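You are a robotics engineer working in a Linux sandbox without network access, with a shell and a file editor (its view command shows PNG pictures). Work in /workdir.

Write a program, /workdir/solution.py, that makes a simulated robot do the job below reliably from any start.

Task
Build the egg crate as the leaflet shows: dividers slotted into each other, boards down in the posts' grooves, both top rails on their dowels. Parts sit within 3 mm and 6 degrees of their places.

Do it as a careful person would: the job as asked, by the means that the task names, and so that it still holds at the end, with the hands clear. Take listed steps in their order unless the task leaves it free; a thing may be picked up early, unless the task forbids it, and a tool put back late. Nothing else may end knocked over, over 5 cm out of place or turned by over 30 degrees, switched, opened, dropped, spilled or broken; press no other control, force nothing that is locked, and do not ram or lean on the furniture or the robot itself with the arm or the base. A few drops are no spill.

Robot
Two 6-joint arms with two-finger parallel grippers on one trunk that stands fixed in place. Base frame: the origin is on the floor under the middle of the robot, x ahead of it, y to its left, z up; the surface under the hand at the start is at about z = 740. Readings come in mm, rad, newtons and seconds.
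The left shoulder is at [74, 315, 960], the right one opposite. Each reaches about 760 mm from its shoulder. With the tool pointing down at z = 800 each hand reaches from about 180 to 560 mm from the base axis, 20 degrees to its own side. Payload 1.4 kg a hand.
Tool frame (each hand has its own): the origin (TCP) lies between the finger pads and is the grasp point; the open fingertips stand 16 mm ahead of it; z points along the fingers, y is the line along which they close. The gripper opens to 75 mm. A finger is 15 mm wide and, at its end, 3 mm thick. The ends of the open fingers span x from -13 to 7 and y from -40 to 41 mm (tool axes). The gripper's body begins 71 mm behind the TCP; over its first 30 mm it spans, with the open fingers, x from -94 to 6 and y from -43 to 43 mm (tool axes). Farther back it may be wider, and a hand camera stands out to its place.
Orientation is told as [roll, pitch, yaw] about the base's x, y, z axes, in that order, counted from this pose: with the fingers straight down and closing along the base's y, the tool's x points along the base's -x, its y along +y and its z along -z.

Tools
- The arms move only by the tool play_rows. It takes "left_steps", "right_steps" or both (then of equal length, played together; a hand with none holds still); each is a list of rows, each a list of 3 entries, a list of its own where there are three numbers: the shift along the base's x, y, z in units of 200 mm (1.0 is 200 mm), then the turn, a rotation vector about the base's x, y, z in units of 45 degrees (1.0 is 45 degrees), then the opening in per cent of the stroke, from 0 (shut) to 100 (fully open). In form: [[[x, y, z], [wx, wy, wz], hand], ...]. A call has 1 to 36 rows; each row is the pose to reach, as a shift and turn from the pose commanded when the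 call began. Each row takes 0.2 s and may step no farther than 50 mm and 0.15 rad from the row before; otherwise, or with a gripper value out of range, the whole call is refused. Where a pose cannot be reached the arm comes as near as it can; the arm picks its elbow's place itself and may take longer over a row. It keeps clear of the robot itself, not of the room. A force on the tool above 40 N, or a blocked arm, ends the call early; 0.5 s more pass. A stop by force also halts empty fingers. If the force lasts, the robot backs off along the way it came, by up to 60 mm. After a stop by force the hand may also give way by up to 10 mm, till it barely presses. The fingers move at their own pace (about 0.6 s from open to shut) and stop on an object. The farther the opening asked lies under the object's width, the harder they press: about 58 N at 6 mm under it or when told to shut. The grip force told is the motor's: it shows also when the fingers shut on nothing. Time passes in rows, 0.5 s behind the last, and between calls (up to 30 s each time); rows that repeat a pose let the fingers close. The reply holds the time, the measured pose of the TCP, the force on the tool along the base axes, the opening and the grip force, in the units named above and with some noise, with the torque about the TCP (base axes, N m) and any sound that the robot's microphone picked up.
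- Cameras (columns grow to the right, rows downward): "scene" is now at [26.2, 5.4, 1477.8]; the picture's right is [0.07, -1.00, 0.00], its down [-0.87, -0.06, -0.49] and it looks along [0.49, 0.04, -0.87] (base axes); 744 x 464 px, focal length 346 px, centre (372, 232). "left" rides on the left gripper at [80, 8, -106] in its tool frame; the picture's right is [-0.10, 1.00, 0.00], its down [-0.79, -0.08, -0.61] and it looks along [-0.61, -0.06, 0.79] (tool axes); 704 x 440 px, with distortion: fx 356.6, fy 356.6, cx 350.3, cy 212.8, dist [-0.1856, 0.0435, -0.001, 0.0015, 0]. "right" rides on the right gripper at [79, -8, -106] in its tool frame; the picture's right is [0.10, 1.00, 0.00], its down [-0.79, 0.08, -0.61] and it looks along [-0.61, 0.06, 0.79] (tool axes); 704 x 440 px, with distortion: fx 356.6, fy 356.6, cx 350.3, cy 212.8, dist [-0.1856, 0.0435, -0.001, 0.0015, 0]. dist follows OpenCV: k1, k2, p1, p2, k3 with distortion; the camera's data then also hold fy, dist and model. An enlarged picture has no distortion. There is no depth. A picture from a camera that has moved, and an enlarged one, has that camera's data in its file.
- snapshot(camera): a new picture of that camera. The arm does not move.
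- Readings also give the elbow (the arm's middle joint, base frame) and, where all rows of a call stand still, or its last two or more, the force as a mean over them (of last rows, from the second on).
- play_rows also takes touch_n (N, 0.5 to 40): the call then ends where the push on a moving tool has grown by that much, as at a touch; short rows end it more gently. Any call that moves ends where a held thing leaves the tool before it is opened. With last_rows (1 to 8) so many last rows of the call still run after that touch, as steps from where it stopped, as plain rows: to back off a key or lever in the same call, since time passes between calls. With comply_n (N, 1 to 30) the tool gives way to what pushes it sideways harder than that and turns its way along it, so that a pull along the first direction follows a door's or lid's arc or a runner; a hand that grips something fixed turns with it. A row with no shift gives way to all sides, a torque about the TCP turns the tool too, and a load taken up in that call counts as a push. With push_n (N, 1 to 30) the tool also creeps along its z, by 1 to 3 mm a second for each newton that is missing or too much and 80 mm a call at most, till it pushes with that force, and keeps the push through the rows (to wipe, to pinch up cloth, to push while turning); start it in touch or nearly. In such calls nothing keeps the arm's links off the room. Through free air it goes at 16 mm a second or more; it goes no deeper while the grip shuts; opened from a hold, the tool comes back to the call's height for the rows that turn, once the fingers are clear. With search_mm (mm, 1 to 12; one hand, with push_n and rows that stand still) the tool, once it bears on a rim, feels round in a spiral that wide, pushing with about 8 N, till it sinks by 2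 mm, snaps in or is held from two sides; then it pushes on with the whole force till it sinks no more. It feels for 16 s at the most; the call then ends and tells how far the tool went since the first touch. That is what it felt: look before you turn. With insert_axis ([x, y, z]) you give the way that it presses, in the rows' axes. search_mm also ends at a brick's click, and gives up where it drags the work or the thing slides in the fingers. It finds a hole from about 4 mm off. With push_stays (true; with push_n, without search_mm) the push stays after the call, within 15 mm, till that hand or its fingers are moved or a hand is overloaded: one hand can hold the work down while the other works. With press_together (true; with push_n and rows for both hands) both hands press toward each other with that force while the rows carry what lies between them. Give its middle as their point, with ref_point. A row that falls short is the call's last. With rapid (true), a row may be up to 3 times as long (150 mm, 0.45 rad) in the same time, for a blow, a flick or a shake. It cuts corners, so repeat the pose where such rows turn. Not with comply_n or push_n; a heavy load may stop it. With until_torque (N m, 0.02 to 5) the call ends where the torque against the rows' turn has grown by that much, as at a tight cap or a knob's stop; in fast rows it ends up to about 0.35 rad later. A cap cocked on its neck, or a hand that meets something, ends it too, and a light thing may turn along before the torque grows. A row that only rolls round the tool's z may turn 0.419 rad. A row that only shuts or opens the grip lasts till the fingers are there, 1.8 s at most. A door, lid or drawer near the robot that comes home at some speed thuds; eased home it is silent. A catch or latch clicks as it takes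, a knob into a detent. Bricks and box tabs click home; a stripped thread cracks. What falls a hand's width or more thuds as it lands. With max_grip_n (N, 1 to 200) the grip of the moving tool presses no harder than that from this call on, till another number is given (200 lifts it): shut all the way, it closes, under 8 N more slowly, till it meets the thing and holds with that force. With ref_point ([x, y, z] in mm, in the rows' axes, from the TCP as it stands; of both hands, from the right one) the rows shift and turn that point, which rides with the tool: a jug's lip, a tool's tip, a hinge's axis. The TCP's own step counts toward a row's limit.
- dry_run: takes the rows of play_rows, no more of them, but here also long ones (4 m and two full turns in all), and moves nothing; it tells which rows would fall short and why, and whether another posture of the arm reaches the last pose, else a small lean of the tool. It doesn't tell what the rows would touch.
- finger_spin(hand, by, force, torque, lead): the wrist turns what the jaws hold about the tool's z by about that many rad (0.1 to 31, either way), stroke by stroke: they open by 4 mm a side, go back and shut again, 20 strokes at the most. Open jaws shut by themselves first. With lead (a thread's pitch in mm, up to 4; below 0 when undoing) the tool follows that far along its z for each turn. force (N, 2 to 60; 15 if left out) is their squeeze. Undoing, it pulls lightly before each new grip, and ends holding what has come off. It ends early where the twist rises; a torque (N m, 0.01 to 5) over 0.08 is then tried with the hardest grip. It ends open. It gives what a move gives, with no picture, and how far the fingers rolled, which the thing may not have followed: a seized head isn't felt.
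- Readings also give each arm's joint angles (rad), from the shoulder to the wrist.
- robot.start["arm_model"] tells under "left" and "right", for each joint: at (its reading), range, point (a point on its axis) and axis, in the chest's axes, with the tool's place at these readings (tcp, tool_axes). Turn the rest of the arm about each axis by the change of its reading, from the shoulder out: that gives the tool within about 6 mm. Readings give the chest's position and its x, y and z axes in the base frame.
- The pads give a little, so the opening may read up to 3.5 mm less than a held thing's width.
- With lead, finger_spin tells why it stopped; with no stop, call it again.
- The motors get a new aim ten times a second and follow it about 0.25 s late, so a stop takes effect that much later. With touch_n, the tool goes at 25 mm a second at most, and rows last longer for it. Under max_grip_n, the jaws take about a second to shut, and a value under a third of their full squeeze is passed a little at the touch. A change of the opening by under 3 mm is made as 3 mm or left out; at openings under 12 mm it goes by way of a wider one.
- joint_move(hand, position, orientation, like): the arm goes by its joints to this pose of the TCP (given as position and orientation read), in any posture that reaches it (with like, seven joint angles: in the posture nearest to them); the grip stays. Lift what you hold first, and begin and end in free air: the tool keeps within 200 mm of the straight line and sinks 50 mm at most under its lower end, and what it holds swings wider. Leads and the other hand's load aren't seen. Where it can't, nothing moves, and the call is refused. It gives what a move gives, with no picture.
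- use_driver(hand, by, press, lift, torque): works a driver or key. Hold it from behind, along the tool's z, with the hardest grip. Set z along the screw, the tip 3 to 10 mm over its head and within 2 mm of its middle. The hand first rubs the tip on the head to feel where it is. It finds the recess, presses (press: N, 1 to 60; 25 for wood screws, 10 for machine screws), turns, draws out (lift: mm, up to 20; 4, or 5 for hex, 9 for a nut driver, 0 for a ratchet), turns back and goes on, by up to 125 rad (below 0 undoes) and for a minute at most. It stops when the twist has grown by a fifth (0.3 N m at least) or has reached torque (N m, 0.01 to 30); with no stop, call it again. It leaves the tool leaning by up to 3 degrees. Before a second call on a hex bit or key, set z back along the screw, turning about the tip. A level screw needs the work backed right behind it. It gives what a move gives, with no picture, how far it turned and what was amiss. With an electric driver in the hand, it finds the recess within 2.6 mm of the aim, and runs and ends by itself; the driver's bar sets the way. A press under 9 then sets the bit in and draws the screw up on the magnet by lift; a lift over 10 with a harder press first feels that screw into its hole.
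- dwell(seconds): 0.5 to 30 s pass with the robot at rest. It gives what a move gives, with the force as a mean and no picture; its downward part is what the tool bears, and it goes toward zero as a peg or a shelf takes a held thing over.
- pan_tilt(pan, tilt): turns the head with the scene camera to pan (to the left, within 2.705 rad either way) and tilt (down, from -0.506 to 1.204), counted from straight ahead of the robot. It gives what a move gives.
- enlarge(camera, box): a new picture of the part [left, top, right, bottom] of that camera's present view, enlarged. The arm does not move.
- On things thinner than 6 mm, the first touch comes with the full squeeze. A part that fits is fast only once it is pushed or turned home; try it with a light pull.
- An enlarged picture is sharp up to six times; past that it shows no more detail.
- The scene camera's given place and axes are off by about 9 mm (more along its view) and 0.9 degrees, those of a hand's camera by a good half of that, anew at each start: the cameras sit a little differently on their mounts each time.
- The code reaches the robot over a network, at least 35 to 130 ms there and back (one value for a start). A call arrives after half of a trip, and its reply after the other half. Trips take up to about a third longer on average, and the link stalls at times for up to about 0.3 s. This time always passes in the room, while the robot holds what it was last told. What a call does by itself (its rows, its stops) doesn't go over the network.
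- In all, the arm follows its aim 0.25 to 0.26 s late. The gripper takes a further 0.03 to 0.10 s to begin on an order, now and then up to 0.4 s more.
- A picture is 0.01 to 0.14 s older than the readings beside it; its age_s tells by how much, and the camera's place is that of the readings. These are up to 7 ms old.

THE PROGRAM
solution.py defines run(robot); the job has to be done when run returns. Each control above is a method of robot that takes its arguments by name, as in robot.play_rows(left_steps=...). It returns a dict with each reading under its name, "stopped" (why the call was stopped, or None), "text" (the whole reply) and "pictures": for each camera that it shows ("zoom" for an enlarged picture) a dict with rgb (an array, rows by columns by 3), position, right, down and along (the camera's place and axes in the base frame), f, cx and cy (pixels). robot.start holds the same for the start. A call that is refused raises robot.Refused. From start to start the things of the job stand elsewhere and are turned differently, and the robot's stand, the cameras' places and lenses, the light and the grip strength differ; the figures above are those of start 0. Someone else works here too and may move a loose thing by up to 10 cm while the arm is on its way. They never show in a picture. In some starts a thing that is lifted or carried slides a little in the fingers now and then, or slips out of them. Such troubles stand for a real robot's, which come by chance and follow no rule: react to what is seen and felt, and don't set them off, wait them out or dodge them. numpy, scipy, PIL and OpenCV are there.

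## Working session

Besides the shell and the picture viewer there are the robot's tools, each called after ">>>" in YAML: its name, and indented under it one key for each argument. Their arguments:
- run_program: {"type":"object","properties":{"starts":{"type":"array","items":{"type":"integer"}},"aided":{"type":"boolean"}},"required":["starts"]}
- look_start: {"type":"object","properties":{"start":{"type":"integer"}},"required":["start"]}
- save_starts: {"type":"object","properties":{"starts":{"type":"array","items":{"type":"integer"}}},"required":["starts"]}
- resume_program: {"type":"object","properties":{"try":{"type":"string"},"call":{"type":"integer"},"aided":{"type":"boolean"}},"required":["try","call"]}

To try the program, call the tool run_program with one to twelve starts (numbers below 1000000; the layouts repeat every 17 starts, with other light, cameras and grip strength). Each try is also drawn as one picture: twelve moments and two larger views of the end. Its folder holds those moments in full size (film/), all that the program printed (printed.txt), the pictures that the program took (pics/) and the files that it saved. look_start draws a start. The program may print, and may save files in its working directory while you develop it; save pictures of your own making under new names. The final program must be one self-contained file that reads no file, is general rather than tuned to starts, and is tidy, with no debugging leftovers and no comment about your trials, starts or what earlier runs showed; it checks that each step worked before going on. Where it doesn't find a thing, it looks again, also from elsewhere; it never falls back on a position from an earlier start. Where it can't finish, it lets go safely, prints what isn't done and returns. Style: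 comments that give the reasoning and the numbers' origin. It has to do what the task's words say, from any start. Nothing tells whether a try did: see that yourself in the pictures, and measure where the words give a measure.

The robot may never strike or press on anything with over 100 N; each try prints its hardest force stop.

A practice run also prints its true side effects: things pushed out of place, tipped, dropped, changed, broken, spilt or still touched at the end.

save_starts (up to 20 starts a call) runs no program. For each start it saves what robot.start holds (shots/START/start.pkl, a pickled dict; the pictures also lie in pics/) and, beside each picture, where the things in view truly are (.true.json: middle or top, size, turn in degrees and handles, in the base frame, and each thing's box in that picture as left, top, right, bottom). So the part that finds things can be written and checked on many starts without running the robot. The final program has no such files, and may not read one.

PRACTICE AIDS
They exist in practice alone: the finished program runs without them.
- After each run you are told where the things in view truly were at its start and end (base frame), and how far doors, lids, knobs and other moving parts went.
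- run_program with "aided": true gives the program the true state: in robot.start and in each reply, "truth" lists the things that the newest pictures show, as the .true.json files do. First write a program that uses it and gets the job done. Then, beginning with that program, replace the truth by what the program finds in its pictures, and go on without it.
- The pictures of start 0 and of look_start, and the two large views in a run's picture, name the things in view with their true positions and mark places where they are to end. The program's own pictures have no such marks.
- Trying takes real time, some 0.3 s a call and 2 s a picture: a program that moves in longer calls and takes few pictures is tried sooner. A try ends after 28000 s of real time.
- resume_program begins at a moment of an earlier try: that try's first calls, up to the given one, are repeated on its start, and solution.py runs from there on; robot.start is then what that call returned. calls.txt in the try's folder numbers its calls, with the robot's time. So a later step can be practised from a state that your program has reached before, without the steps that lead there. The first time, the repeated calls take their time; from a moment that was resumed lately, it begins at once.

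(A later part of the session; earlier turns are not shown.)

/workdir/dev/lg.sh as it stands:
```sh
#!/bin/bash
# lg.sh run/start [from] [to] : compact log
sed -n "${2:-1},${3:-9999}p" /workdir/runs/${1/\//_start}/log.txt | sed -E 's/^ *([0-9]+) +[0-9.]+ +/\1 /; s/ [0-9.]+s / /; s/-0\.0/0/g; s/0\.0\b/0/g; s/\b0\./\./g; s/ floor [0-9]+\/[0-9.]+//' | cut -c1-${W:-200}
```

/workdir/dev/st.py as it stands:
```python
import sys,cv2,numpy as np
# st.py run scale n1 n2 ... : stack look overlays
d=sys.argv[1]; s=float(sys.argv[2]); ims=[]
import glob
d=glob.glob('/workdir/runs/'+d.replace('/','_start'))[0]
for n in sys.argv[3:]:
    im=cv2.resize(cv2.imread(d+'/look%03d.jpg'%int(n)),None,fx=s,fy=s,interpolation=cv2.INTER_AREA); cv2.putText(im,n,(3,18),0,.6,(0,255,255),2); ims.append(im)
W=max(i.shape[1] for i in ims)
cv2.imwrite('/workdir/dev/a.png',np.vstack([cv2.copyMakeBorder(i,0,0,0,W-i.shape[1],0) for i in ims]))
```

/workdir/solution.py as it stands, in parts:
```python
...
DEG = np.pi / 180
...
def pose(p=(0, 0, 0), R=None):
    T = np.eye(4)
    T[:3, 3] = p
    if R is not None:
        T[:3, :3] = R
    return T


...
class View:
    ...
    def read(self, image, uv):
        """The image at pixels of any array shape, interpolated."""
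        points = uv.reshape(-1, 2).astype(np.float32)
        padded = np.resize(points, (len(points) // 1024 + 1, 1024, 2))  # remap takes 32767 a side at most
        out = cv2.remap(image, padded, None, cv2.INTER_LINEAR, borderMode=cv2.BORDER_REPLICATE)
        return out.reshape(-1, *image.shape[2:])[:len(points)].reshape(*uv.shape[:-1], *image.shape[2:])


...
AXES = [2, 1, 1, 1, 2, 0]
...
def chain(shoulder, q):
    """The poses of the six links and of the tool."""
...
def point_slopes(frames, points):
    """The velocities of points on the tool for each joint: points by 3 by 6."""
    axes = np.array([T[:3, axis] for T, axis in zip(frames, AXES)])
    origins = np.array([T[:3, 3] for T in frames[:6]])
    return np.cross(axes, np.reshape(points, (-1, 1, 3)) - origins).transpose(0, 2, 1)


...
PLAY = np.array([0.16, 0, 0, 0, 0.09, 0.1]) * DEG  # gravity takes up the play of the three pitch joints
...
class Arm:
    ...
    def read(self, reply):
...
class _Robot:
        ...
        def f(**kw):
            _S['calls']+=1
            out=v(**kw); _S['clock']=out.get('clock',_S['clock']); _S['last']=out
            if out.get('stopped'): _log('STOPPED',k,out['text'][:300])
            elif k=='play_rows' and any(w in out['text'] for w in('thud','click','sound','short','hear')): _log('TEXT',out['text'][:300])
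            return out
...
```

View /workdir/dev/a.png

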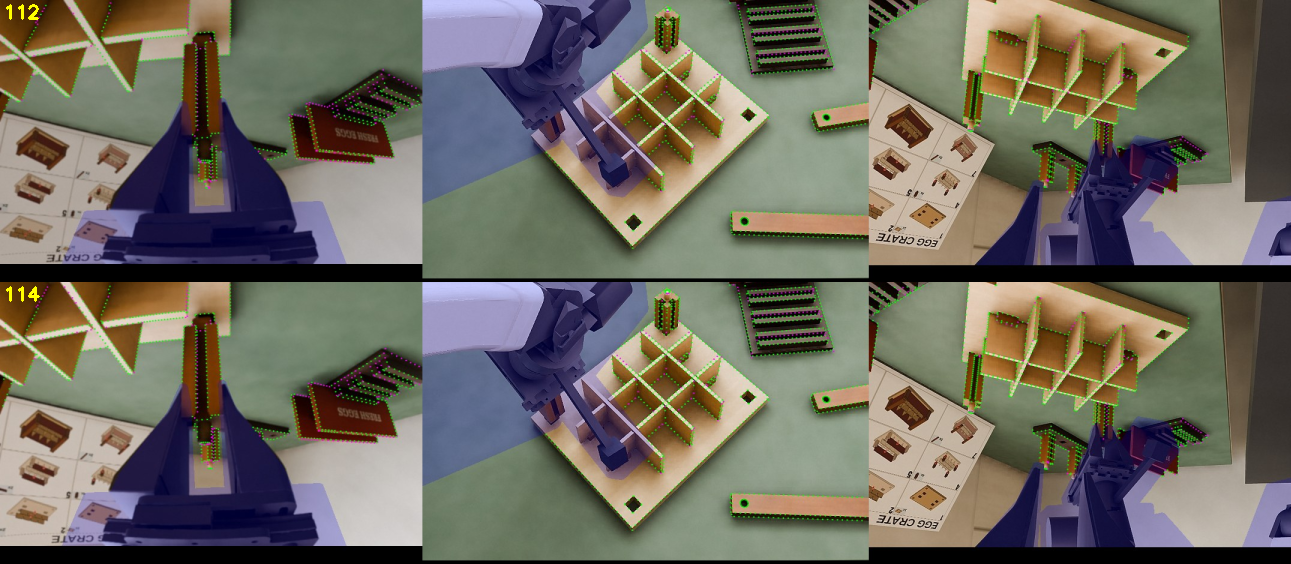

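```bash
cd /workdir && cat > dev/t24.py <<'E'
import sys,re,glob,numpy as np
src=open('/workdir/solution.py').read().split('# ---- development hooks')[0]; exec(src)
np.set_printoptions(precision=2,suppress=True,linewidth=200)
for d in sorted(glob.glob('/workdir/runs/022_start*')):
    P={}
    for l in open(d+'/pulses.txt'):
        v=np.array(l.split(),float); P[int(v[0])]=v
    calls={int(l.split()[0]):l.split()[3] for l in open(d+'/calls.txt') if l.strip()}
    looks={}
    for l in open(d+'/log.txt'):
        m=re.match(r' *(\d+) +[\d.]+ +look#.* hand\[([^\]]*)\]',l)
        if m: looks[int(m[1])]=np.array(m[2].split(),float)*[1,1,1,DEG,DEG,DEG]
    rows={1:[],-1:[]}; slack=np.zeros(6); known=np.zeros(6,bool); last=None; lag=np.zeros(6)
    for c in sorted(calls):
        if c in P:
            v=P[c]; side=int(v[1]); mv=v[22:28]*DEG; q=v[4:10]*DEG+mv
            slack=np.clip(slack-mv,-PLAY,PLAY); known|=np.abs(mv)>.3*DEG; lag=np.sign(v[10:16]*DEG-mv)
        elif calls[c] in('play_rows','joint_move'): last=None; known[:]=0; slack=np.zeros(6); q=None
        if c in looks and q is not None:
            if last is not None and last[2][0] and np.abs(looks[c][:3]).max()<6 and np.abs(q-last[3]).max()>0:
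                fr=chain(pose((60,300*side,960)),q); R=fr[6][:3,:3]
                J=R.T@point_slopes(fr,fr[6][:3,3])[0][:,0]
                rows[side].append([(J@looks[c][:3])/(J@J)/DEG,(slack-last[0])[0]/DEG,(lag-last[1])[0],(q-last[3])[0]/DEG])
            last=(slack.copy(),lag.copy(),known.copy(),q)
    for side in rows:
        A=np.array(rows[side])
        if len(A)>8:
            out=[]
            for cols in([1],[2],[3],[1,2]):
                x=np.linalg.lstsq(A[:,cols],A[:,0],rcond=None)[0]; out.append('%s %.3f'%(x,(A[:,0]-A[:,cols]@x).std()))
            print(d[-7:],side,len(A),'sd %.3f'%A[:,0].std(),'| slack',out[0],'| lag',out[1],'| move',out[2],'| both',out[3])
E
OMP_NUM_THREADS=1 python3 dev/t24.py
```

```text
start16 1 11 sd 0.114 | slack [-0.57] 0.063 | lag [-0.02] 0.110 | move [0.24] 0.085 | both [-0.58  0.  ] 0.063
start23 1 20 sd 0.183 | slack [-0.78] 0.067 | lag [0.03] 0.179 | move [0.26] 0.118 | both [-0.77  0.01] 0.066
start23 -1 12 sd 0.090 | slack [-0.84] 0.036 | lag [0.03] 0.079 | move [0.13] 0.083 | both [-0.79  0.01] 0.030
start24 1 13 sd 0.142 | slack [-0.69] 0.059 | lag [-0.07] 0.091 | move [0.35] 0.088 | both [-0.6  -0.02] 0.055
start24 -1 116 sd 0.095 | slack [-0.52] 0.066 | lag [0.] 0.095 | move [0.16] 0.077 | both [-0.56  0.01] 0.063
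start27 -1 27 sd 0.107 | slack [-0.51] 0.065 | lag [-0.] 0.107 | move [0.23] 0.073 | both [-0.52  0.01] 0.064
start28 -1 13 sd 0.148 | slack [-0.76] 0.059 | lag [-0.05] 0.132 | move [0.36] 0.085 | both [-0.84  0.02] 0.056
start32 1 141 sd 0.143 | slack [-0.74] 0.042 | lag [-0.02] 0.140 | move [0.32] 0.082 | both [-0.74  0.  ] 0.042
```

```bash
cd /workdir && cat > dev/t24.py <<'E'
import sys,re,glob,numpy as np
src=open('/workdir/solution.py').read().split('# ---- development hooks')[0]; exec(src)
np.set_printoptions(precision=3,suppress=True,linewidth=200)
PL=np.array([.02,.04,.06,.1,.16,.25])[:,None]*np.ones(6)*DEG
ALL=[]
for d in sorted(glob.glob('/workdir/runs/02[12]_start*')):
    P={}
    for l in open(d+'/pulses.txt'):
        v=np.array(l.split(),float); P[int(v[0])]=v
    calls={int(l.split()[0]):l.split()[3] for l in open(d+'/calls.txt') if l.strip()}
    looks={}
    for l in open(d+'/log.txt'):
        m=re.match(r' *(\d+) +[\d.]+ +look#.* hand\[([^\]]*)\]',l)
        if m: looks[int(m[1])]=np.array(m[2].split(),float)*[1,1,1,DEG,DEG,DEG]
    slack=np.zeros(6); S=PL*0; n=0; last=None; lag=np.zeros(6); q=None
    for c in sorted(calls):
        if c in P:
            v=P[c]; side=int(v[1]); mv=v[22:28]*DEG; q=v[4:10]*DEG+mv
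            slack=np.clip(slack-mv,-PLAY,PLAY); S=np.clip(S-mv,-PL,PL); n+=1; lag=v[10:16]*DEG-mv
        elif calls[c] in('play_rows','joint_move'): last=None; n=0; slack=np.zeros(6); S=PL*0; q=None
        if c in looks and q is not None:
            if last is not None and last[2]>3 and np.abs(looks[c][:3]).max()<6 and np.abs(q-last[3]).max()>0:
                fr=chain(pose((60,300*side,960)),q); R=fr[6][:3,:3]
                J=np.vstack([R.T@point_slopes(fr,fr[6][:3,3])[0],R.T@np.array([T[:3,a] for T,a in zip(fr,AXES)]).T])
                W=np.r_[1,1,1,150,150,150.]
                ALL.append((d,J*W[:,None],W*(looks[c]+J@(slack-last[0])),S-last[4],lag-last[1],q-last[3],slack-last[0]))
            last=(slack.copy(),lag.copy(),n,q,S.copy())
y=np.concatenate([a[2] for a in ALL]); print(len(ALL),'no model',y.std(),'present',np.concatenate([a[2]-a[1]@a[6] for a in ALL]).std())
def reg(name,*fs):
    A=np.vstack([np.hstack([a[1]*f(a) for f in fs]) for a in ALL]); x=np.linalg.lstsq(A,y,rcond=None)[0]
    print(name,'%.4f'%(y-A@x).std(),*x.reshape(-1,6))
for i in range(6): reg('slack %.2f'%(PL[i,0]/DEG),lambda a:a[3][i])
reg('lag',lambda a:a[4]); reg('move',lambda a:a[5]); reg('slack.06+lag',lambda a:a[3][2],lambda a:a[4]); reg('slack.06+move',lambda a:a[3][2],lambda a:a[5])
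E
OMP_NUM_THREADS=1 python3 dev/t24.py
```

```text
1208 no model 0.32314039202413974 present 0.4069205451505456
slack 0.02 0.2900 [1.543 0.191 0.141 0.306 1.358 1.884]
slack 0.04 0.2738 [1.063 0.087 0.067 0.169 0.82  1.13 ]
slack 0.06 0.2632 [0.831 0.054 0.043 0.125 0.586 0.875]
slack 0.10 0.2588 [0.564 0.025 0.023 0.087 0.354 0.57 ]
slack 0.16 0.2690 [0.363 0.008 0.005 0.047 0.195 0.339]
slack 0.25 0.2835 [ 0.222  0.001 -0.004  0.021  0.119  0.212]
lag 0.3148 [ 0.266 -0.014 -0.009 -0.003  0.073  0.077]
move 0.3021 [-0.113  0.002  0.004 -0.001 -0.064 -0.034]
slack.06+lag 0.2613 [0.889 0.093 0.046 0.15  0.518 0.936] [-0.078 -0.025 -0.014 -0.025  0.041 -0.066]
slack.06+move 0.2625 [0.791 0.088 0.064 0.135 0.571 0.863] [-0.014  0.008  0.01   0.007 -0.006 -0.004]
```

```bash
cd /workdir && python3 dev/st.py 022/27 0.75 55 56 57 58
```

```text
(no output)
```

View /workdir/dev/a.png

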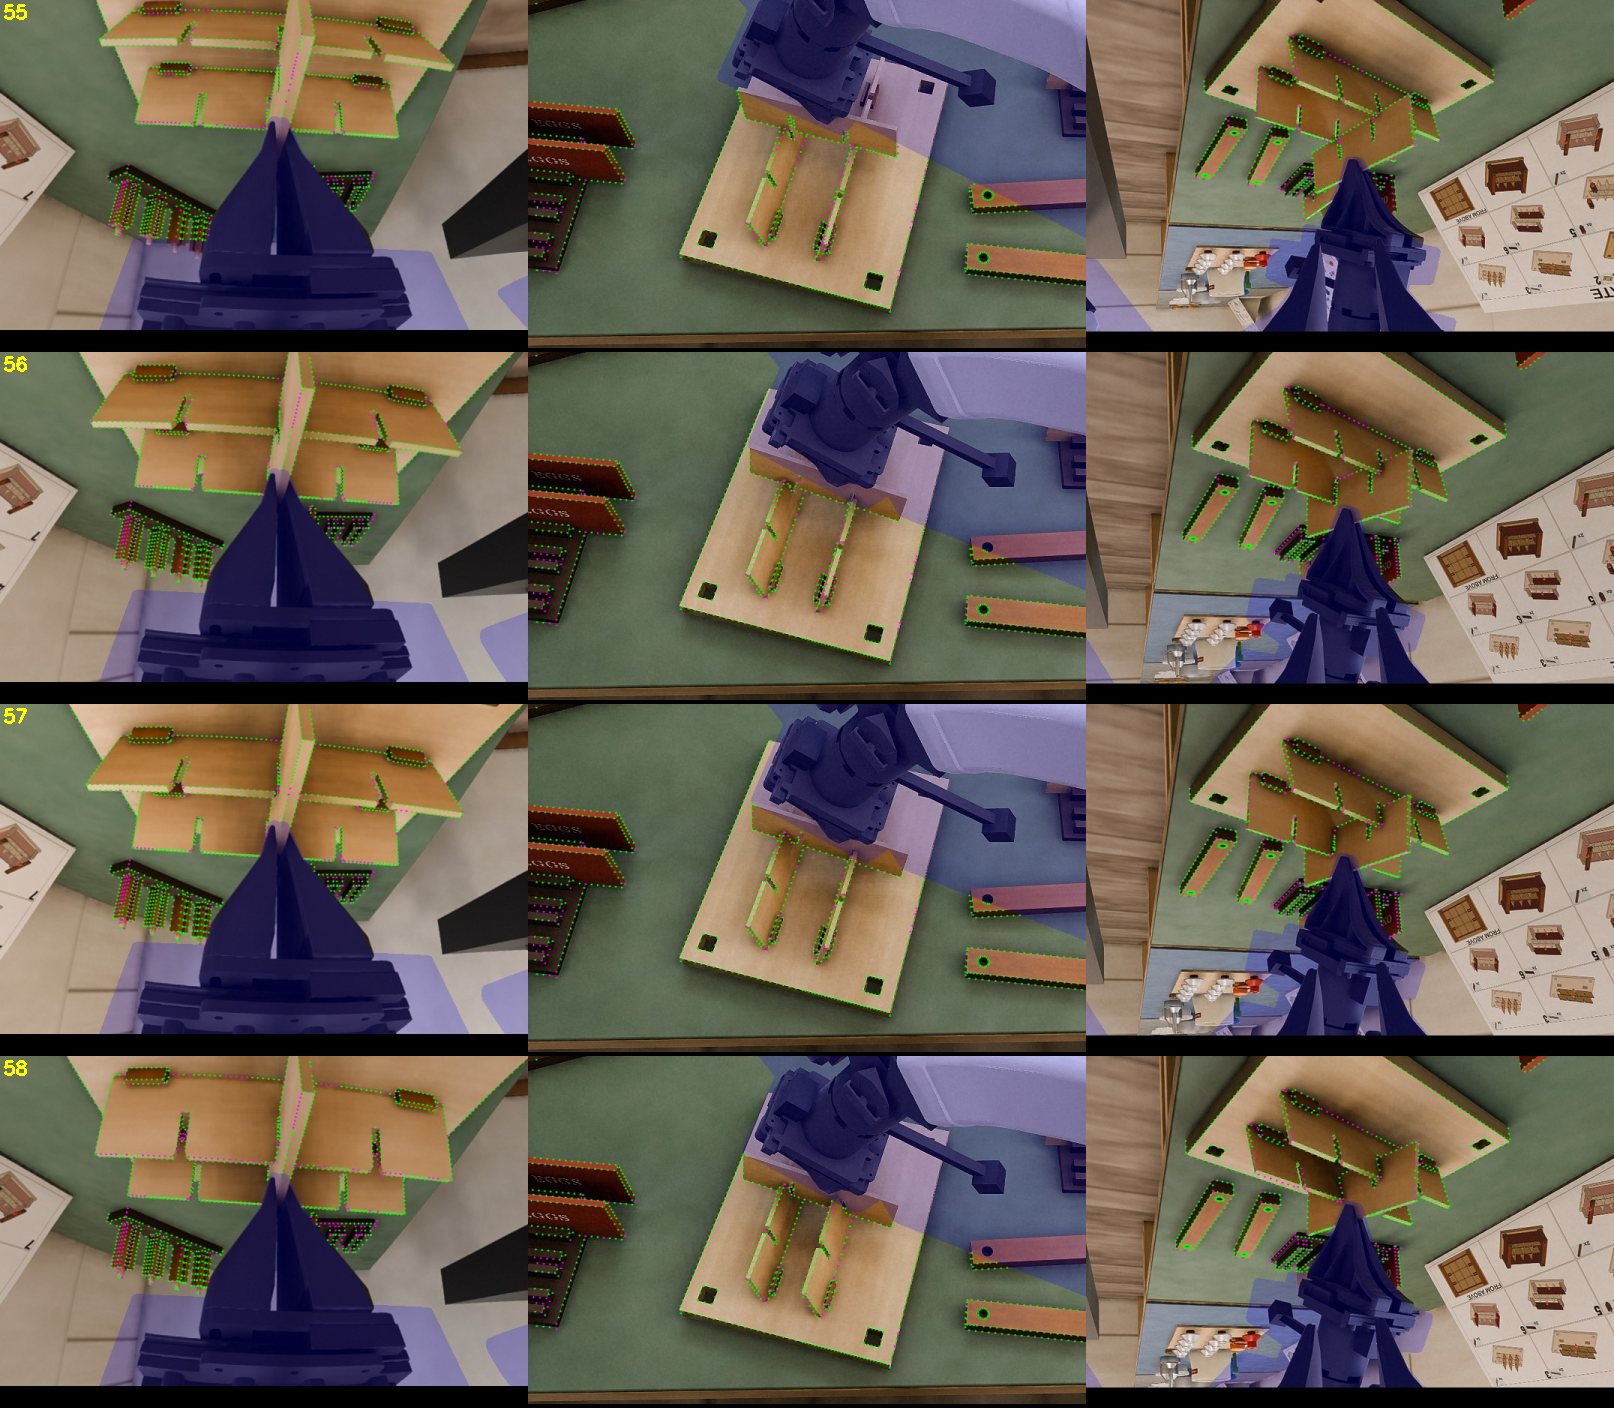

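```bash
cd /workdir && for d in runs/022_start* runs/020_start*; do echo -n "${d:5} "; grep -B12 "seat long" $d/log.txt | grep -E "AT\[" | sed -E 's/.*AT\[([^]]*)\].*/\1/' | awk '{printf "(%s %s %s) ",$2,$3,$4}' | cut -c1-170; echo; done | grep .; python3 dev/ev.py 022/24 150 1000 | cut -c1-2500
```

```text
022_start14 (-0.6 13.3 -0.5) (-0.6 6.9 -0.5) (0.4 3.0 -0.3) (0.3 0.5 -0.4) (-0.1 0.6 0.5) (-0.0 0.4 0.0) (0.2 4.2 -0.2) (-0.2 3.4 0.1) (0.0 0.2 0.2) (0.1 0.2 0.1) (0.1 0.2 0.1) 
022_start16 (-0.4 13.7 0.1) (0.3 5.3 0.3) (-0.4 3.5 0.2) (-0.0 0.2 0.3) (0.0 0.1 0.2) (0.0 0.2 -0.2) (-0.2 13.6 -0.5) (0.1 5.5 -0.4) (-0.5 4.4 0.1) (-0.3 0.3 0.2) (-0.2 0.3 -0.0) (-0
022_start23 (-2.1 14.2 -0.7) (0.5 6.5 0.0) (-0.0 2.4 -0.0) (0.3 0.5 0.1) (0.3 0.5 0.3) (0.1 0.4 -0.4) (0.5 5.5 -0.1) (-0.3 2.5 0.1) (-0.6 4.3 -0.1) (0.3 0.6 0.3) (0.3 0.5 0.2) (0.1 0
022_start24 (0.6 4.9 0.6) (0.1 4.2 0.6) (0.2 0.6 0.7) (0.0 0.5 0.4) (0.2 0.3 0.0) (-1.7 13.8 -1.0) (0.3 4.1 -0.3) (-0.0 3.8 -0.1) (0.1 0.4 0.0) (-0.0 0.3 -0.1) (0.1 0.3 -0.0) 
022_start27 (0.4 13.3 0.1) (-0.4 4.6 -0.3) (0.4 4.0 -0.6) (-0.2 0.7 -0.8) (-1.2 0.6 -10.4) (-1.5 0.7 -12.4) (-0.1 6.2 -0.1) (0.5 2.4 -0.2) (0.2 0.4 -0.3) (0.5 0.7 8.7) (0.6 0.8 11.3)
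022_start28 (-0.5 6.3 -0.2) (0.6 4.5 -0.0) (-0.2 0.4 -0.3) (-0.3 0.4 0.2) (-0.1 0.3 0.5) (-0.5 5.9 0.1) (0.3 4.7 0.2) (-0.0 0.7 -0.0) (-0.0 0.8 0.8) (0.2 0.5 0.4) 
022_start29 (-0.6 13.8 -0.6) (0.9 6.3 -0.1) (0.2 3.9 -0.0) (0.5 0.4 0.1) (0.1 0.4 0.0) (0.1 0.4 0.0) (-0.0 13.7 -0.4) (0.2 7.6 -0.4) (-0.1 2.4 -0.4) (-0.2 0.3 -0.5) (-0.2 0.5 0.2) (-
022_start30 (-0.4 12.4 0.5) (-0.0 3.9 0.7) (-0.1 4.2 0.3) (0.2 0.1 0.4) (0.1 0.3 -0.6) (-0.1 0.2 -0.3) (-0.2 13.1 0.0) (0.1 6.0 0.1) (-0.3 4.2 -0.0) (-0.1 0.4 0.1) (-0.1 0.3 0.2) (-0
022_start31 (0.6 13.0 -0.0) (0.1 4.5 -0.2) (-0.2 3.7 -0.2) (-0.2 0.2 -0.4) (-0.1 0.1 -0.3) (-0.2 0.4 0.3) (0.0 4.4 0.1) (-0.0 2.9 0.0) (-0.0 0.6 -0.1) (0.2 -0.1 -0.3) (-0.0 0.3 0.3) 
022_start32 (0.6 4.3 0.5) (-0.3 4.3 0.3) (0.5 0.6 0.6) (0.1 -0.2 -0.7) (0.3 0.3 0.2) (0.6 5.4 0.1) (-0.3 3.3 0.4) (0.4 0.6 0.6) (0.3 0.3 9.0) (0.5 0.3 11.2) 
020_start17 
020_start18 
020_start19 
020_start20 
020_start21 
020_start22 
020_start25 
020_start26 
== 022/24
 3.0 w4 d18 cost 0.3 |I #35[-3.0 0 66.1 .4 .4 .2] #36[.9 -2.4 53.3 -.2 -.4 .6] v v #37[-1.6 .6 43.9 .8 .4 .6] {long divider [1.3 .5 0 7.5 -.1 .3]} {long divider [1.9 .5 .1 11.5 0 .3]} #38[-.4 -2.6 31.8 -.1 7.7 .7] #39[-3.3 -4.1 30.6 -.6 8.4 .4] v v #40[-4.6 -3.8 24.5 -.3 8.9 .4] {long divider [-.3 -.1 0 -4.9 0 0]} #41[-2.1 -4.6 24.4 -.5 8.4 1.2] v v v {long divider [-.3 -.3 0 -5.1 -.1 0]} #42[-1.3 -4.8 19.8 -.5 8.0 .9] <8p 0.45> {long divider [1.3 .2 0 5.0 0 0]} #43[-2.8 -6.1 23.3 -1.0 8.1 .1] v v v {long divider [.3 -.4 0 -5.3 0 0]} #44[-1.4 -5.8 19.8 -.3 7.9 .3] #45[-2.5 -6.7 23.3 -.9 7.8 .6] v v v {long divider [.2 -.4 0 -5.1 0 0]} #46[-1.2 -6.3 19.8 -.3 8.1 .6] <6p 0.67> {long divider [1.4 .2 .1 5.1 0 0]} #47[-1.6 -8.9 24.1 -1.0 8.1 1.2] #48[-2.1 -10.9 24.1 -.9 7.8 .7] <12p 1.82> #49[-2.4 -12.6 21.4 -.6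 7.9 1.0] <7p 0.93> {long divider [2.5 0 .1 0 0 0]} {long divider [3.3 -.1 .2 0 0 0]} #50[-2.3 -16.0 23.8 -1.0 7.0 .8] <6p 0.90> #51[-2.7 -18.6 23.9 -1.5 7.1 .9] <12p 3.87> {long divider [3.2 .8 .2 3.6 -.1 1.2]} {long divider [4.0 -.1 .2 0 -.1 0]} #52[-2.0 -22.5 28.1 -2.4 6.8 .5] <12p 1.20>
  !328 RETREAT #53[-6.5 -18.2 56.1 -.7 7.6 .7] #54[-3.8 -17.6 67.0 .3 .5 2.2] #55[-5.3 -22.5 52.6 -.5 .3 1.8] #56[-2.8 -20.7 53.1 -.2 -.3 2.4] v #57[-4.5 -19.7 45.8 .4 .4 2.4] #58[-2.5 -20.0 31.8 -.5 7.6 3.0] #59[-3.5 -20.5 30.4 -.5 7.8 2.3] v #60[-4.6 -19.7 24.1 -.1 8.3 2.4] #61[-3.4 -20.6 24.3 -.3 8.1 2.3] {long divider [.9 -.2 0 -4.9 0 0]} #62[-1.6 -22.2 24.3 -.6 7.7 2.1] v v v {long divider [1.0 -.3 0 -5.2 0 0]} #63[-1.0 -22.4 20.0 -.6 7.8 2.3] <7p 0.67> {long divider [1.8 .1 .1 5.1 0 0]} #64[-3.1 -23.4 23.5 -1.0 8.3 3.1] v v v {long divider [.8 -.3 0 -5.0 -.1 0]} #65[-.7 -23.6 19.9 -.7 8.0 3.1] #66[-1.4 -22.7 22.6 -.7 8.1 3.7] v v v #67[-.8 -22.7 20.0 -.6 8.0 3.8] {long divider [2.9 .4 -.2 8.2 0 -.2]} #68[-4.0 -23.6 23.2 -1.0 8.6 3.7] {short stand [.2 -.3 0 0 0 .2]} {long divider [.9 0 .1 -4.6 -.1 0]} #69[-2.7 -23.1 23.3 -1.0 8.3 4.4] v v v
  !448 RETREAT #70[-4.1 -19.8 58.6 .3 8.9 4.6] #71[-3.0 -19.5 68.9 .1 .1 5.8] #72[-3.6 -21.2 52.6 -.6 .1 6.3] v #73[-6.0 -19.3 42.0 .4 1.0 6.3] <8p 0.80> {short stand [.2 -.4 0 0 0 .2]} {long divider [2.0 .3 .1 5.2 0 -.1]} #74[-1.8 -21.2 30.5 -.4 7.8 5.2] <12p 1.72> #75[-1.9 -22.7 33.6 -1.0 7.8 5.7] <9p 0.88> #76[-4.3 -25.1 32.0 -.6 8.1 5.2] <12p 2.47> {long divider [5.5 .5 .2 .6 0 0]} {long divider [9.7 -.1 .2 0 -.1 0]} #77[-2.4 -29.7 31.8 -1.5 7.7 5.0] v v #78[-4.4 -29.5 24.2 -1.2 8.4 5.0] {long divider [4.1 0 .1 -4.7 -.1 0]} #79[-2.5 -31.3 24.3 -1.5 8.1 4.6] #80[-2.4 -31.7 24.3 -1.7 8.1 5.2] v v v {long divider [1.1 -.2 0 -4.9 0 0]} #81[-.7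 -31.2 20.4 -.6 7.6 5.2] {long divider [2.4 0 .1 4.9 0 -.1]} #82[-3.0 -32.2 23.3 -1.0 8.0 6.0] v v v {long divider [1.0 -.3 0 -5.1 0 0]} #83[-.9 -32.4 21.9 -1.0 7.6 6.1] <12p 1.60> #84[-1.5 -33.7 22.5 -1.0 7.5 6.3] {long divider [.4 -.2 .5 .2 -.1 -.2]} #85[-2.3 -34.8 24.0 -1.3 7.8 5.8] v v v {long divider [1.2 0 0 -4.7 -.1 0]} #86[-.2 -34.5 20.4 -.7 7.8 5.9] <7p 0.89> {long divider [6.0 .3 .1 12.2 -.1 -.2]} #87[-4.0 -35.4 23.9 -.7 8.2 6.4] {long divider [4.1 0 0 -4.8 0 0]} {long divider [5.5 -.1 .2 0 .1 0]} #88[-2.1 -37.4 23.9 -1.2 7.8 6.3] v v v
  !621 RETREAT #89[-4.6 -33.1 58.0 .4 8.5 6.6]
  !628 insert RAISED Halt the cross divider does not go in
  !628 recover 
  !634 take_stock  {long divider [1.2 -.4 .3 -12.7 -.1 0]} {long divider [.2 .5 0 13.0 -.1 -.2]} |I {long divider [-6.3 0 0 0 0 0]} #98[-5.2 5.8 65.1 0 2.4 -.4] #99[-4.4 6.2 53.4 -.6 -.2 -9.2] <7p 0.83> #100[-4.1 6.7 53.4 -.5 -.3 -9.3] v v v {long divider [-.4 -.1 0 -4.7 0 0]} #101[-2.4 7.7 49.4 -.1 -.6 -9.1] <12p 2.17> {long divider [-.2 .1 .1 5.0 0 0]} #102[-1.1 5.9 53.9 -.9 -1.2 -7.5] #103[-4.5 6.8 53.3 -.6 -.4 -8.7] v v v #104[-4.9 7.7 49.0 -.2 -.1 -9.0] <7p 0.90> #105[-3.9 6.4 52.4 -.7 -.5 -8.7] v v v #106[-4.5 6.9 49.1 -.4 -.3 -8.5] #107[-3.5 5.9 52.9 -.8 -.7 -8.4] #108[-3.6 5.1 52.9 -1.1 -.7 -7.6] v v v
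  !741 RETREAT {long divider [-7.3 .2 .1 .2 -.1 -.1]} #109[-9.4 10.9 55.2 .7 1.3 -7.8] {long divider [-6.4 .2 .1 .3 0 -.1]} {long divider [-1.9 -.1 0 -.1 -.1 0]} #110[-5.8 13.3 69.6 .3 .4 .6] <7p 0.56> {long divider [-1.7 .1 0 .2 0 -.1]} #111[-3.1 14.0 53.8 -.3 -.5 4.9] v #112[-4.4 15.6 46.2 .2 -.1 5.0] {long divider [-2.2 .4 .1 .6 0 0]} #113[-1.7 13.7 32.0 -.4 7.8 4.1] <6p 0.92> #114[-2.2 11.9 32.4 -.9 8.0 3.4] <6p 0.91> #115[-4.0 10.7 30.5 -.8 8.4 3.4] v #116[-3.1 11.7 22.9 -.5 8.3 3.5] #117[-2.1 9.6 23.8 -1.0 8.0 4.3] v v v {long divider [-2.5 -.6 .2 -4.9 .1 .4]} #118[-1.0 10.2 19.9 -.6 7.8 4.3] <7p 0.40> {long divider [-.3 -.8 .2 -.2 .1 .6]} #119[-2.3 8.0 23.9 -1.2 8.1 4.6] #120[-2.4 7.0 23.9 -1.6 8.1 5.6] v v v {long divider [-2.1 -.9 .3 -4.9 .1 .7]} {long divider [-1.1 .6 0 -4.1 -.1 -.1]} #121[-1.9 7.2 15.4 -.5 8.0 5.8] {long divider [5.4 .7 .1 .6 0 -.5]} {long divider [5.9 0 0 -4.7 -.1 -.1]} #122[1.5 -1.3 2.7 -.5 -.4 .6] v #123[.6 -.2 0 -.2 -.1 .6] |L #124[.7 -.3 0 -.1 -.1 .6] #125[.8 0 0 .3 -.2 .6]
  !862 seat cross divider OK [0.8 -0.0 0.0 0.3 -0.2 0.6]
862 pick cross divider: 3.0 w4 d18 cost 0.1 |I #130[-.8 -2.7 67.0 .2 .3 0] #131[2.2 -1.7 53.1 -.1 -.4 .9] v #132[0 .1 45.9 .6 .4 .9] <10p 0.98> {long divider [.4 .6 -.2 .3 -.2 -.6]} #133[2.8 -3.2 27.6 -.3 -.6 .3] {long divider [.2 .7 -.1 .4 -.2 -.5]} #134[4.2 -2.3 27.8 0 -.8 1.2] <8p 0.96> {long divider [.2 .8 -.1 .5 -.3 -.5]} #135[5.3 -2.3 27.9 -.2 -.8 1.5] #136[2.5 -5.4 28.1 -.3 -1.0 .3] v v v {long divider [-.1 1.0 .1 .8 .1 -.6]} {long divider [.3 1.6 0 1.4 -.2 -.8]} #137[-3.0 -2.2 11.8 .8 1.4 -1.4] #138[.7 -.7 2.6 .2 -.4 .1] v #139[-.2 0 0 .5 -.1 .1] |L {cross divider [-.3 .3 .5 -1.2 .2 -.7]} #140[0 .1 .2 -1.8 -.2 .1] {cross divider [0 0 -.1 .1 0 0]} #141[-.2 0 -.1 .9 -.1 .2]
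  !971 seat cross divider OK [-0.2 0.0 -0.1 0.9 -0.1 0.2]
971 pick cross divider: 3.0 w4 d18 cost 0.3 |I #146[-7.8 -1.7 64.1 .9 .7 -2.6]
```

```bash
cd /workdir && grep -n "seat\|RAISED" runs/022_start32/log.txt | head -14 | sed -E 's/^[0-9]+: *([0-9]+) +[0-9.]+ +/\1 /'; python3 dev/ev.py 022/32 900 1500 | cut -c1-2600
```

```text
113 seat long divider OK [-0.1 0.3 0.3 0.2 -0.1 0.0]
168 seat long divider OK [-0.1 0.5 0.3 11.2 -0.0 0.0]
347 seat cross divider OK [0.1 -1.3 0.4 -0.3 -0.1 -0.0]
681 seat cross divider OK [-0.8 -0.2 0.3 -0.1 -0.1 -0.2]
770 seat cross divider OK [0.1 -0.3 0.1 -0.3 0.1 0.1]
858 seat post OK [0.3 0.4 0.3 0.1 0.2 0.1]
939 seat post OK [-0.1 0.2 0.0 -0.0 0.0 0.1]
1013 seat post OK [0.4 0.6 0.2 -0.0 -0.1 -0.2]
1071 seat post OK [0.2 -0.1 0.2 0.0 0.0 0.3]
1489 insert RAISED Halt the side board does not go in
1563 seat side board OK [-1.4 0.4 0.2 0.2 -0.0 -0.1]
2064 insert RAISED Halt the side board does not go in
2354 insert RAISED Halt the side board does not go in
2998 insert RAISED Halt the side board does not go in
== 022/32
 {long stand [0 0 0 0 0 -.4]} #146[3.4 1.0 17.8 .7 -1.0 .5] #147[2.2 2.6 17.8 .7 -1.2 .5] <9p 0.63> #148[1.4 1.9 16.6 .6 -.3 .5] v #149[-.6 0 11.4 0 -.1 .5] #150[-.1 .3 -.4 -.2 .1 .3] |L #151[-.1 .2 -.3 .1 0 .2] #152[-.1 .2 0 0 0 .1]
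  !939 seat post OK [-0.1 0.2 0.0 -0.0 0.0 0.1]
939 pick post: 23.4 w24 d26 cost 0.8 |I #157[2.7 .7 31.9 .2 .4 -.5] #158[.4 -.8 17.3 -.1 .3 -.7] <12p 1.60> #159[-.5 -2.0 19.4 -.5 .6 -1.2] v v v #160[.3 -.3 10.1 .1 -.1 -.3] #161[.5 .2 1.8 0 -.1 -.2] #162[.4 .5 .2 .1 -.1 -.3] |L #163[.3 .5 .1 0 .2 -.4] #164[.4 .6 .2 0 -.1 -.2]
  !1013 seat post OK [0.4 0.6 0.2 -0.0 -0.1 -0.2]
1013 pick post: 23.2 w24 d26 cost 0.3 |I #169[.9 .4 31.8 .2 .4 -.4] <7p 0.70> #170[-1.8 -.6 16.9 -.2 0 -.7] #171[-1.9 .5 17.0 .3 0 .2] v #172[.3 -.1 10.7 0 -.7 .1] #173[.2 -.1 .8 .1 -.3 .1] |L #174[.1 0 .1 .1 0 .2] #175[.2 -.1 .2 0 0 .3]
  !1071 seat post OK [0.2 -0.1 0.2 0.0 0.0 0.3]
1071 pick side board: 5.1 w6 d19 cost 0.4 |I #180[-.2 3.6 99.2 .5 .5 0] {side board [0 -.2 0 -.2 0 0]} #181[.1 -2.0 87.2 -1.1 -.2 .1] #182[.9 -1.1 87.1 -1.0 -.3 -.1] v #183[-.8 1.4 76.5 0 .5 -.2] <12p 0.75> #184[-.7 .9 76.4 -.7 1.4 .4] #185[-3.8 -1.8 76.3 -.7 1.5 -.2] #186[0 1.1 76.6 -.7 1.4 .4] <7p 0.57> #187[-2.8 -1.6 76.7 -.8 1.4 0] #188[-.5 .7 76.7 -.9 1.6 .1] #189[-2.7 -1.2 76.5 -1.0 1.7 -.1] v v v #190[-.5 0 72.1 -.3 1.1 -.1] #191[-.3 0 76.4 -.5 .9 0] v v v #192[-.7 .9 72.0 0 1.1 0] #193[-.6 .9 77.1 -.2 1.4 .2] #194[-1.8 -.1 77.0 -.4 1.8 .2] v v v #195[2.0 .2 71.4 0 .3 .2] #196[4.0 1.3 75.9 -.1 1.5 -.1] v v v
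  !1218 RETREAT #197[1.0 3.8 97.1 1.1 -1.0 -.1] #198[.6 .9 101.0 .2 0 .1] #199[-.7 -2.2 85.5 -.4 0 -.2] #200[3.0 .4 87.2 -.4 -.5 .2] #201[1.3 -1.2 87.2 -.7 -.1 0] v #202[-1.1 1.8 73.0 .7 1.1 0] #203[-.9 -.9 77.3 -.1 1.0 -.1] v v v #204[-.1 -.4 72.0 .3 .9 0] #205[1.6 -.5 76.5 0 1.0 0] #206[1.0 0 76.2 -.1 1.4 .3] #207[-.1 -1.0 76.4 -.4 1.7 .1] v v v #208[.9 -.5 71.0 -.2 .3 .1] #209[-1.4 .6 77.4 -.3 1.2 -.1] #210[-1.9 .2 77.4 -.3 1.4 -.1] v v v #211[-.8 .1 71.8 0 .7 -.1] <6p 0.82> #212[-.3 .2 76.2 -.2 1.0 -.2] #213[-1.1 -.7 76.2 -.4 1.3 0] v v v
  !1336 RETREAT {side board [1.0 -.1 -.3 0 -1.2 0]} #214[2.3 2.1 100.7 .9 -3.3 0] #215[-.9 1.1 97.8 .4 .3 -.1] #216[.2 .2 85.0 .1 0 .2] <6p 0.47> #217[1.4 -1.0 86.7 -.2 -.2 -.1] v #218[-.8 1.6 73.7 1.1 .9 -.1] <10p 0.69> #219[-.2 -.4 77.1 .1 1.2 -.2] v v v #220[-.3 .3 71.8 .3 .8 -.2] #221[2.2 -.4 77.2 0 1.2 .1] #222[-2.1 -1.5 76.3 -.2 1.9 -.1] #223[-.7 -.2 76.1 .1 1.5 .1] v v v #224[-.7 -.2 71.7 0 .9 .1] {top rail [0 .5 0 0 0 .1]} #225[2.2 1.4 77.6 -.1 1.0 .4] <7p 0.89> #226[.4 -.4 78.0 -.6 .8 -.1] #227[.4 -.3 76.5 -.5 .9 -.1] v v v #228[.8 .5 70.8 .1 .2 -.1] <12p 1.68> #229[1.8 .2 74.9 -1.0 .8 0] <12p 1.73> #230[.6 -.9 77.1 -1.6 1.0 0] v v v
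  !1484 RETREAT #231[7.5 -5.2 84.6 -2.3 -.8 .2]
  !1489 insert RAISED Halt the side board does not go in
  !1489 recover 
  !1495 take_stock  {short stand [-2.4 -.1 0 0 0 .3]}
```

```bash
cd /workdir && python3 dev/st.py 022/32 0.75 189 190 && grep -E "thread q" runs/022_start32/log.txt | sed -n '10,14p' && W=230 dev/lg.sh 022/32 | awk '$1>=1135 && $1<=1200' | grep -E "swing|lowered|settle"; python3 dev/ev.py 022/32 1500 1570 | cut -c1-900
```

```text
 961 1038.2    thread q [-36.9 50.6 -26.3 45.9 -29.6 45.3]
1033 1112.3    thread q [-28.7 34.7 -0.8 37.9 8.3 -29.1]
1091 1178.4    thread q [-53.2 37.0 -22.7 67.8 9.6 -54.6]
1227 1304.9    thread q [-52.0 41.8 -31.1 74.8 6.2 -54.0]
1345 1413.3    thread q [-49.5 51.6 -46.6 87.6 -0.9 -51.7]
1144 settle [-1.1 1.6 .5 .2 -.1 -.4] 7 pulses -> .57 [0 .4 -.3 .4 -.2 -.2]
1150 settle [1.5 -.6 -.3 .4 -.1 0] 3 pulses -> .56 [.4 .7 .1 .6 .1 0]
1157 settle [-1.0 1.6 .2 .5 .1 -.1] 4 pulses -> .44 [-.1 .7 -.1 .5 .1 -.1]
1161 swing [8.2] [.3 4.9 .2 0 .7 -.5]
1162 swing [3.1] [.2 -.5 1.0 -.9 .4 .2]
1163 swing [3.0] [.3 .5 -.8 .6 -.5 .2]
1166 lowered [4.0 3.6] -> [.7 -.5 3.0 -.3 -.3 -.1]
1173 settle [1.5 .3 4.6 -.1 -.4 .2] 4 pulses -> .94 [.6 .4 .2 .2 -.7 .2]
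1177 swing [8.0] [-.3 6.1 0 .2 .9 -.2]
1178 swing [1.9] [0 0 .2 -.2 0 0]
1179 swing [1.8] [.2 -.1 .1 -.1 0 .2]
1180 lowered [1.8 3.9] -> [.3 1.0 3.0 .1 -.4 -.1]
1183 lowered [-9.6 -8.0] -> [.7 1.0 -8.7 .4 -.5 -.1]
1187 settle [2.3 1.5 -.6 -.6 .2 .3] 3 pulses -> .94 [.2 -.6 -.2 -.1 -.2 .1]
1192 settle [-.5 .6 -.1 -.2 -.1 0] 2 pulses -> .91 [.4 0 -.3 -.1 .2 0]
1196 swing [8.8] [-.7 5.8 -.2 -.4 1.5 -.3]
1197 swing [3.2] [0 0 .2 -.4 -.1 1.1]
1198 swing [3.0] [-.3 .3 -.3 0 0 -.3]
== 022/32
 |I #240[1.5 -.3 98.2 0 .9 .1] #241[1.8 -.8 86.6 -.1 -.4 0] v #242[-.4 .4 79.8 .5 .6 0] #243[-.7 -.6 75.5 .7 1.2 0] v v #244[-3.1 .7 68.7 1.2 2.2 .1] <6p 0.80> #245[3.3 -.5 70.8 .3 1.1 .1] v v v #246[.2 1.4 61.7 1.1 2.4 .1] #247[-1.3 .3 .5 -.1 .4 0] |L #248[-1.4 0 .1 -.2 0 -.1] #249[-1.4 .4 .2 .2 0 -.1]
  !1563 seat side board OK [-1.4 0.4 0.2 0.2 -0.0 -0.1]
1563 pick side board:
```

View /workdir/dev/a.png

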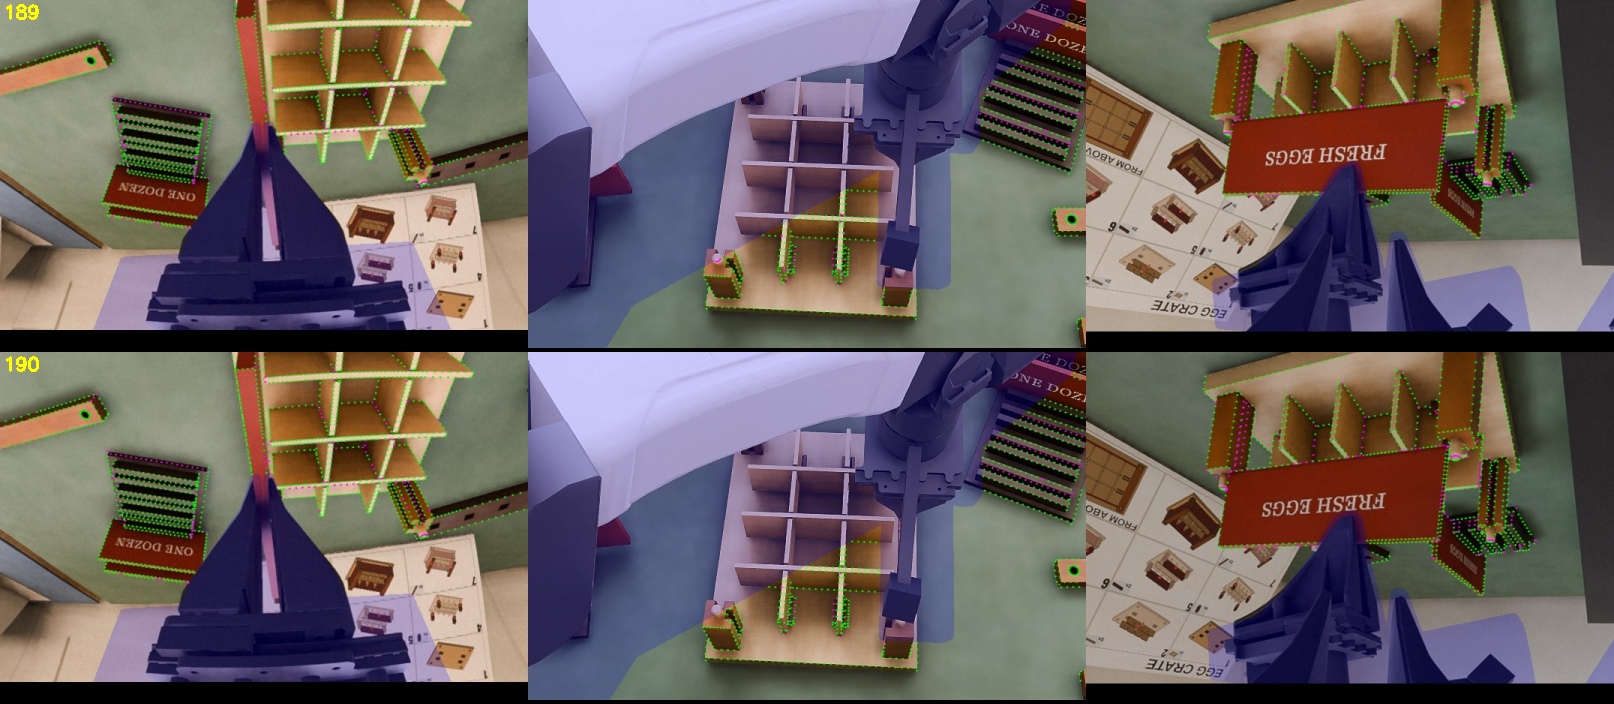

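```bash
cd /workdir && n=$(grep -n "RAISED" runs/022_start29/log.txt | head -1 | cut -d: -f1); W=190 dev/lg.sh 022/29 $((n-9)) $((n+22)); echo; grep -A1 -E "STOPPED|locate|found" runs/022_start23/log.txt | grep -E "^ +[0-9]+ " | cut -c1-160; grep -B3 STOPPED runs/022_start23/log.txt | cut -c1-150
```

```text
1325 seek moved post [2.7 1.1 .6 -.1 -.8 -11.8]
1325 look#233 929/.84 380/.89 772/.85 hand[.1 -.1 .1 0 0 0] top r 294/.87[-.1 0 -.1 -.4 0 0][.1 0 0] AT[-.4 0 0 -.4 0 .1]
1329 look#234 982/.85 451/.88 896/.84 hand[.3 -1.2 .4 .1 .1 0] top r 354/.90[-.1 -.2 -.1 -.1 0 -.1][-.1 .1 0] AT[-.5 -.2 -.1 -.5 .1 0]
1329 seat top rail OK [-.5 -.2 -.1 -.5 .1 0]
1329 watch left
1329 pick top rail
1329 grip right top rail 
1335 seek moved hand [-12.8 10.8 13.0 -1.2 1.5 -.1]
1335 look#235 99/.09 top r 99/.09[0 0 0] @[378.3 -506.1 -59.9] z783.6
1335 look RAISED Changed the top rail is not where it was
1335 recover 
1337 park left
1338 park right
1339 take_stock top rail
1341 seek moved long stand [6.5 .2 -.3 0 0 .5]
1341 look#236 1637/.92[.1 0 0] @[420.3 42.9 -28.3] z948.6
1342 look#237 1013/.74 short 785/.70[0 .2 -.2] @[400.9 321.7 -57.5] z948.6
1343 look#238 1201/.76 long  984/.73[.5 1.1 .1] @[405.4 -241.4 -78.0] z948.6
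1344 look#239 198/.98 post  196/.99[.2 .1 0] @[623.4 358.8 -62.3] z948.6
1345 look#240 254/.01 top r 254/.01[0 0 0] @[378.3 -506.1 -59.9] z948.6
1345 look RAISED Changed the top rail is not where it was
1346 look#241 255/.96 top r 254/.96[-.2 -.1 0] @[444.2 -489.3 116.8] z948.6
1346 watch left
1349 look#242 693/.73 1981/.94 hand[-.3 .1 -.2 -.1 0 .2][0 0 0] @[420.3 42.9 -28.4] z1010.7
1349 pick top rail
1349 grip right top rail 
1354 look#243 157/.87 4/1.00 hand[.9 .2 -.8 -.1 .3 -.1] top r 160/.88[-.6 .2 .2] @[444.3 -489.9 117.0] z785.0
1356 settle [4.1 1.2 -1.1 0 .3 -.1] 1 pulses -> .73 [1.4 -1.1 .4 .3 -.3 -.1]
1358 look#244 170/.88 3/.67 hand[-.3 -.6 .9 .2 -.1 0] top r 172/.87[1.6 -1.1 .3] @[444.6 -487.9 117.3] z771.7
1359 settle [2.6 -1.4 .8 .4 .2 .2] 0 pulses -> .89 [2.6 -1.4 .8 .4 .2 .2]
1361 look#245 140/.82 4/1.00 hand[.4 .1 -.4 -.1 .1 0] top r 142/.82[-1.0 1.4 -.3] @[443.8 -489.4 117.0] z758.6
1363 settle [3.8 .1 -.2 .2 .3 -.1] 2 pulses -> .78 [.5 .7 .6 .2 -.7 -.1]

1482 1659.4    look#259 0.6s 255/0.91 579/0.83 hand[0.4 0.1 0.5 0.0 0.1 0.0] top r 255/1.00[0.1 -0.3 -10.6 -1.6 -0.6 -0.5]
1482 1659.4   watch right
1482 1659.4   insert top rail [105.0 0.0]
1483 1662.5    STOPPED play_rows clock: 1662.5
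```

```bash
cd /workdir && W=170 dev/lg.sh 021/13 | awk '$1>=146 && $1<=184' | grep -vE "^[a-z]"; python3 dev/st.py 021/13 0.7 $(grep -E "look#" runs/021_start13/log.txt | awk '$1>=160 && $1<=184' | sed -E 's/.*look#([0-9]+).*/\1/' | tail -2)
```

```text
146 look#38 534/.78 639/.63 hand[-.3 -.1 -.2 .1 0 -.3]
146 locate#4 long divider score 1.85 [278.4 360.5 743.2] up [0 10 0]
146 seat long divider NO not entered
146 found long divider [278.3 360.9 742.0] up [0 10 0] on None
146 watch right
149 seek moved short stand [-.5 .3 0 0 0 0]
149 look#39 857/.71 1048/.86 hand[.1 -.4 -.5 .1 .1 .1][0 0 0] @[417.4 16.3 134.2] z1010
149 pick long divider
149 grip left long divider 
154 look#40 406/.66 hand[.1 -.2 .4 .1 0 .2] long  82/.83[-1.0 0 0] @[301.5 353.2 -109.3] z780.5
155 TEXT clock: 239.1
159 settle [1.5 -3.9 -14.8 1.0 .4 -.9] 4 pulses -> 4.69 [3.0 -6.8 -11.3 3.2 -1.8 0]
161 seek moved short stand [.1 .1 0 0 0 0]
161 look#41 404/.63 hand[-.1 .8 -.2 -.1 -.1 -.1] long  83/.87[.3 0 0] @[301.4 353.0 -109.4] z776.4
162 TEXT clock: 245.2
166 settle [3.5 -7.8 -21.4 3.5 -1.8 -.2] 4 pulses -> 11.28 [9.1 -6.8 -27.1 12.4 -6.3 .8]
168 look#42 393/.57 14/.50 hand[.3 0 .2 .1 0 -.1] long  83/.77[.2 0 0] @[301.0 352.9 -109.5] z782.4
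174 settle [9.5 -6.4 -26.9 12.5 -6.3 .7] 6 pulses -> 25.95 [8.8 -8.0 -31.1 17.3 -8.7 .8]
176 look#43 358/.59 29/.79 hand[.4 .1 .1 0 .1 .1] long  100/.81[-.1 0 0] @[301.6 352.9 -109.8] z786.4
184 settle [8.9 -8.3 -30.9 17.3 -8.7 .6] 8 pulses -> 26.11 [9.3 -6.1 -31.3 17.1 -9.9 1.3]
184 grip RAISED Halt the fingers did not get round the long divider
184 recover 
```

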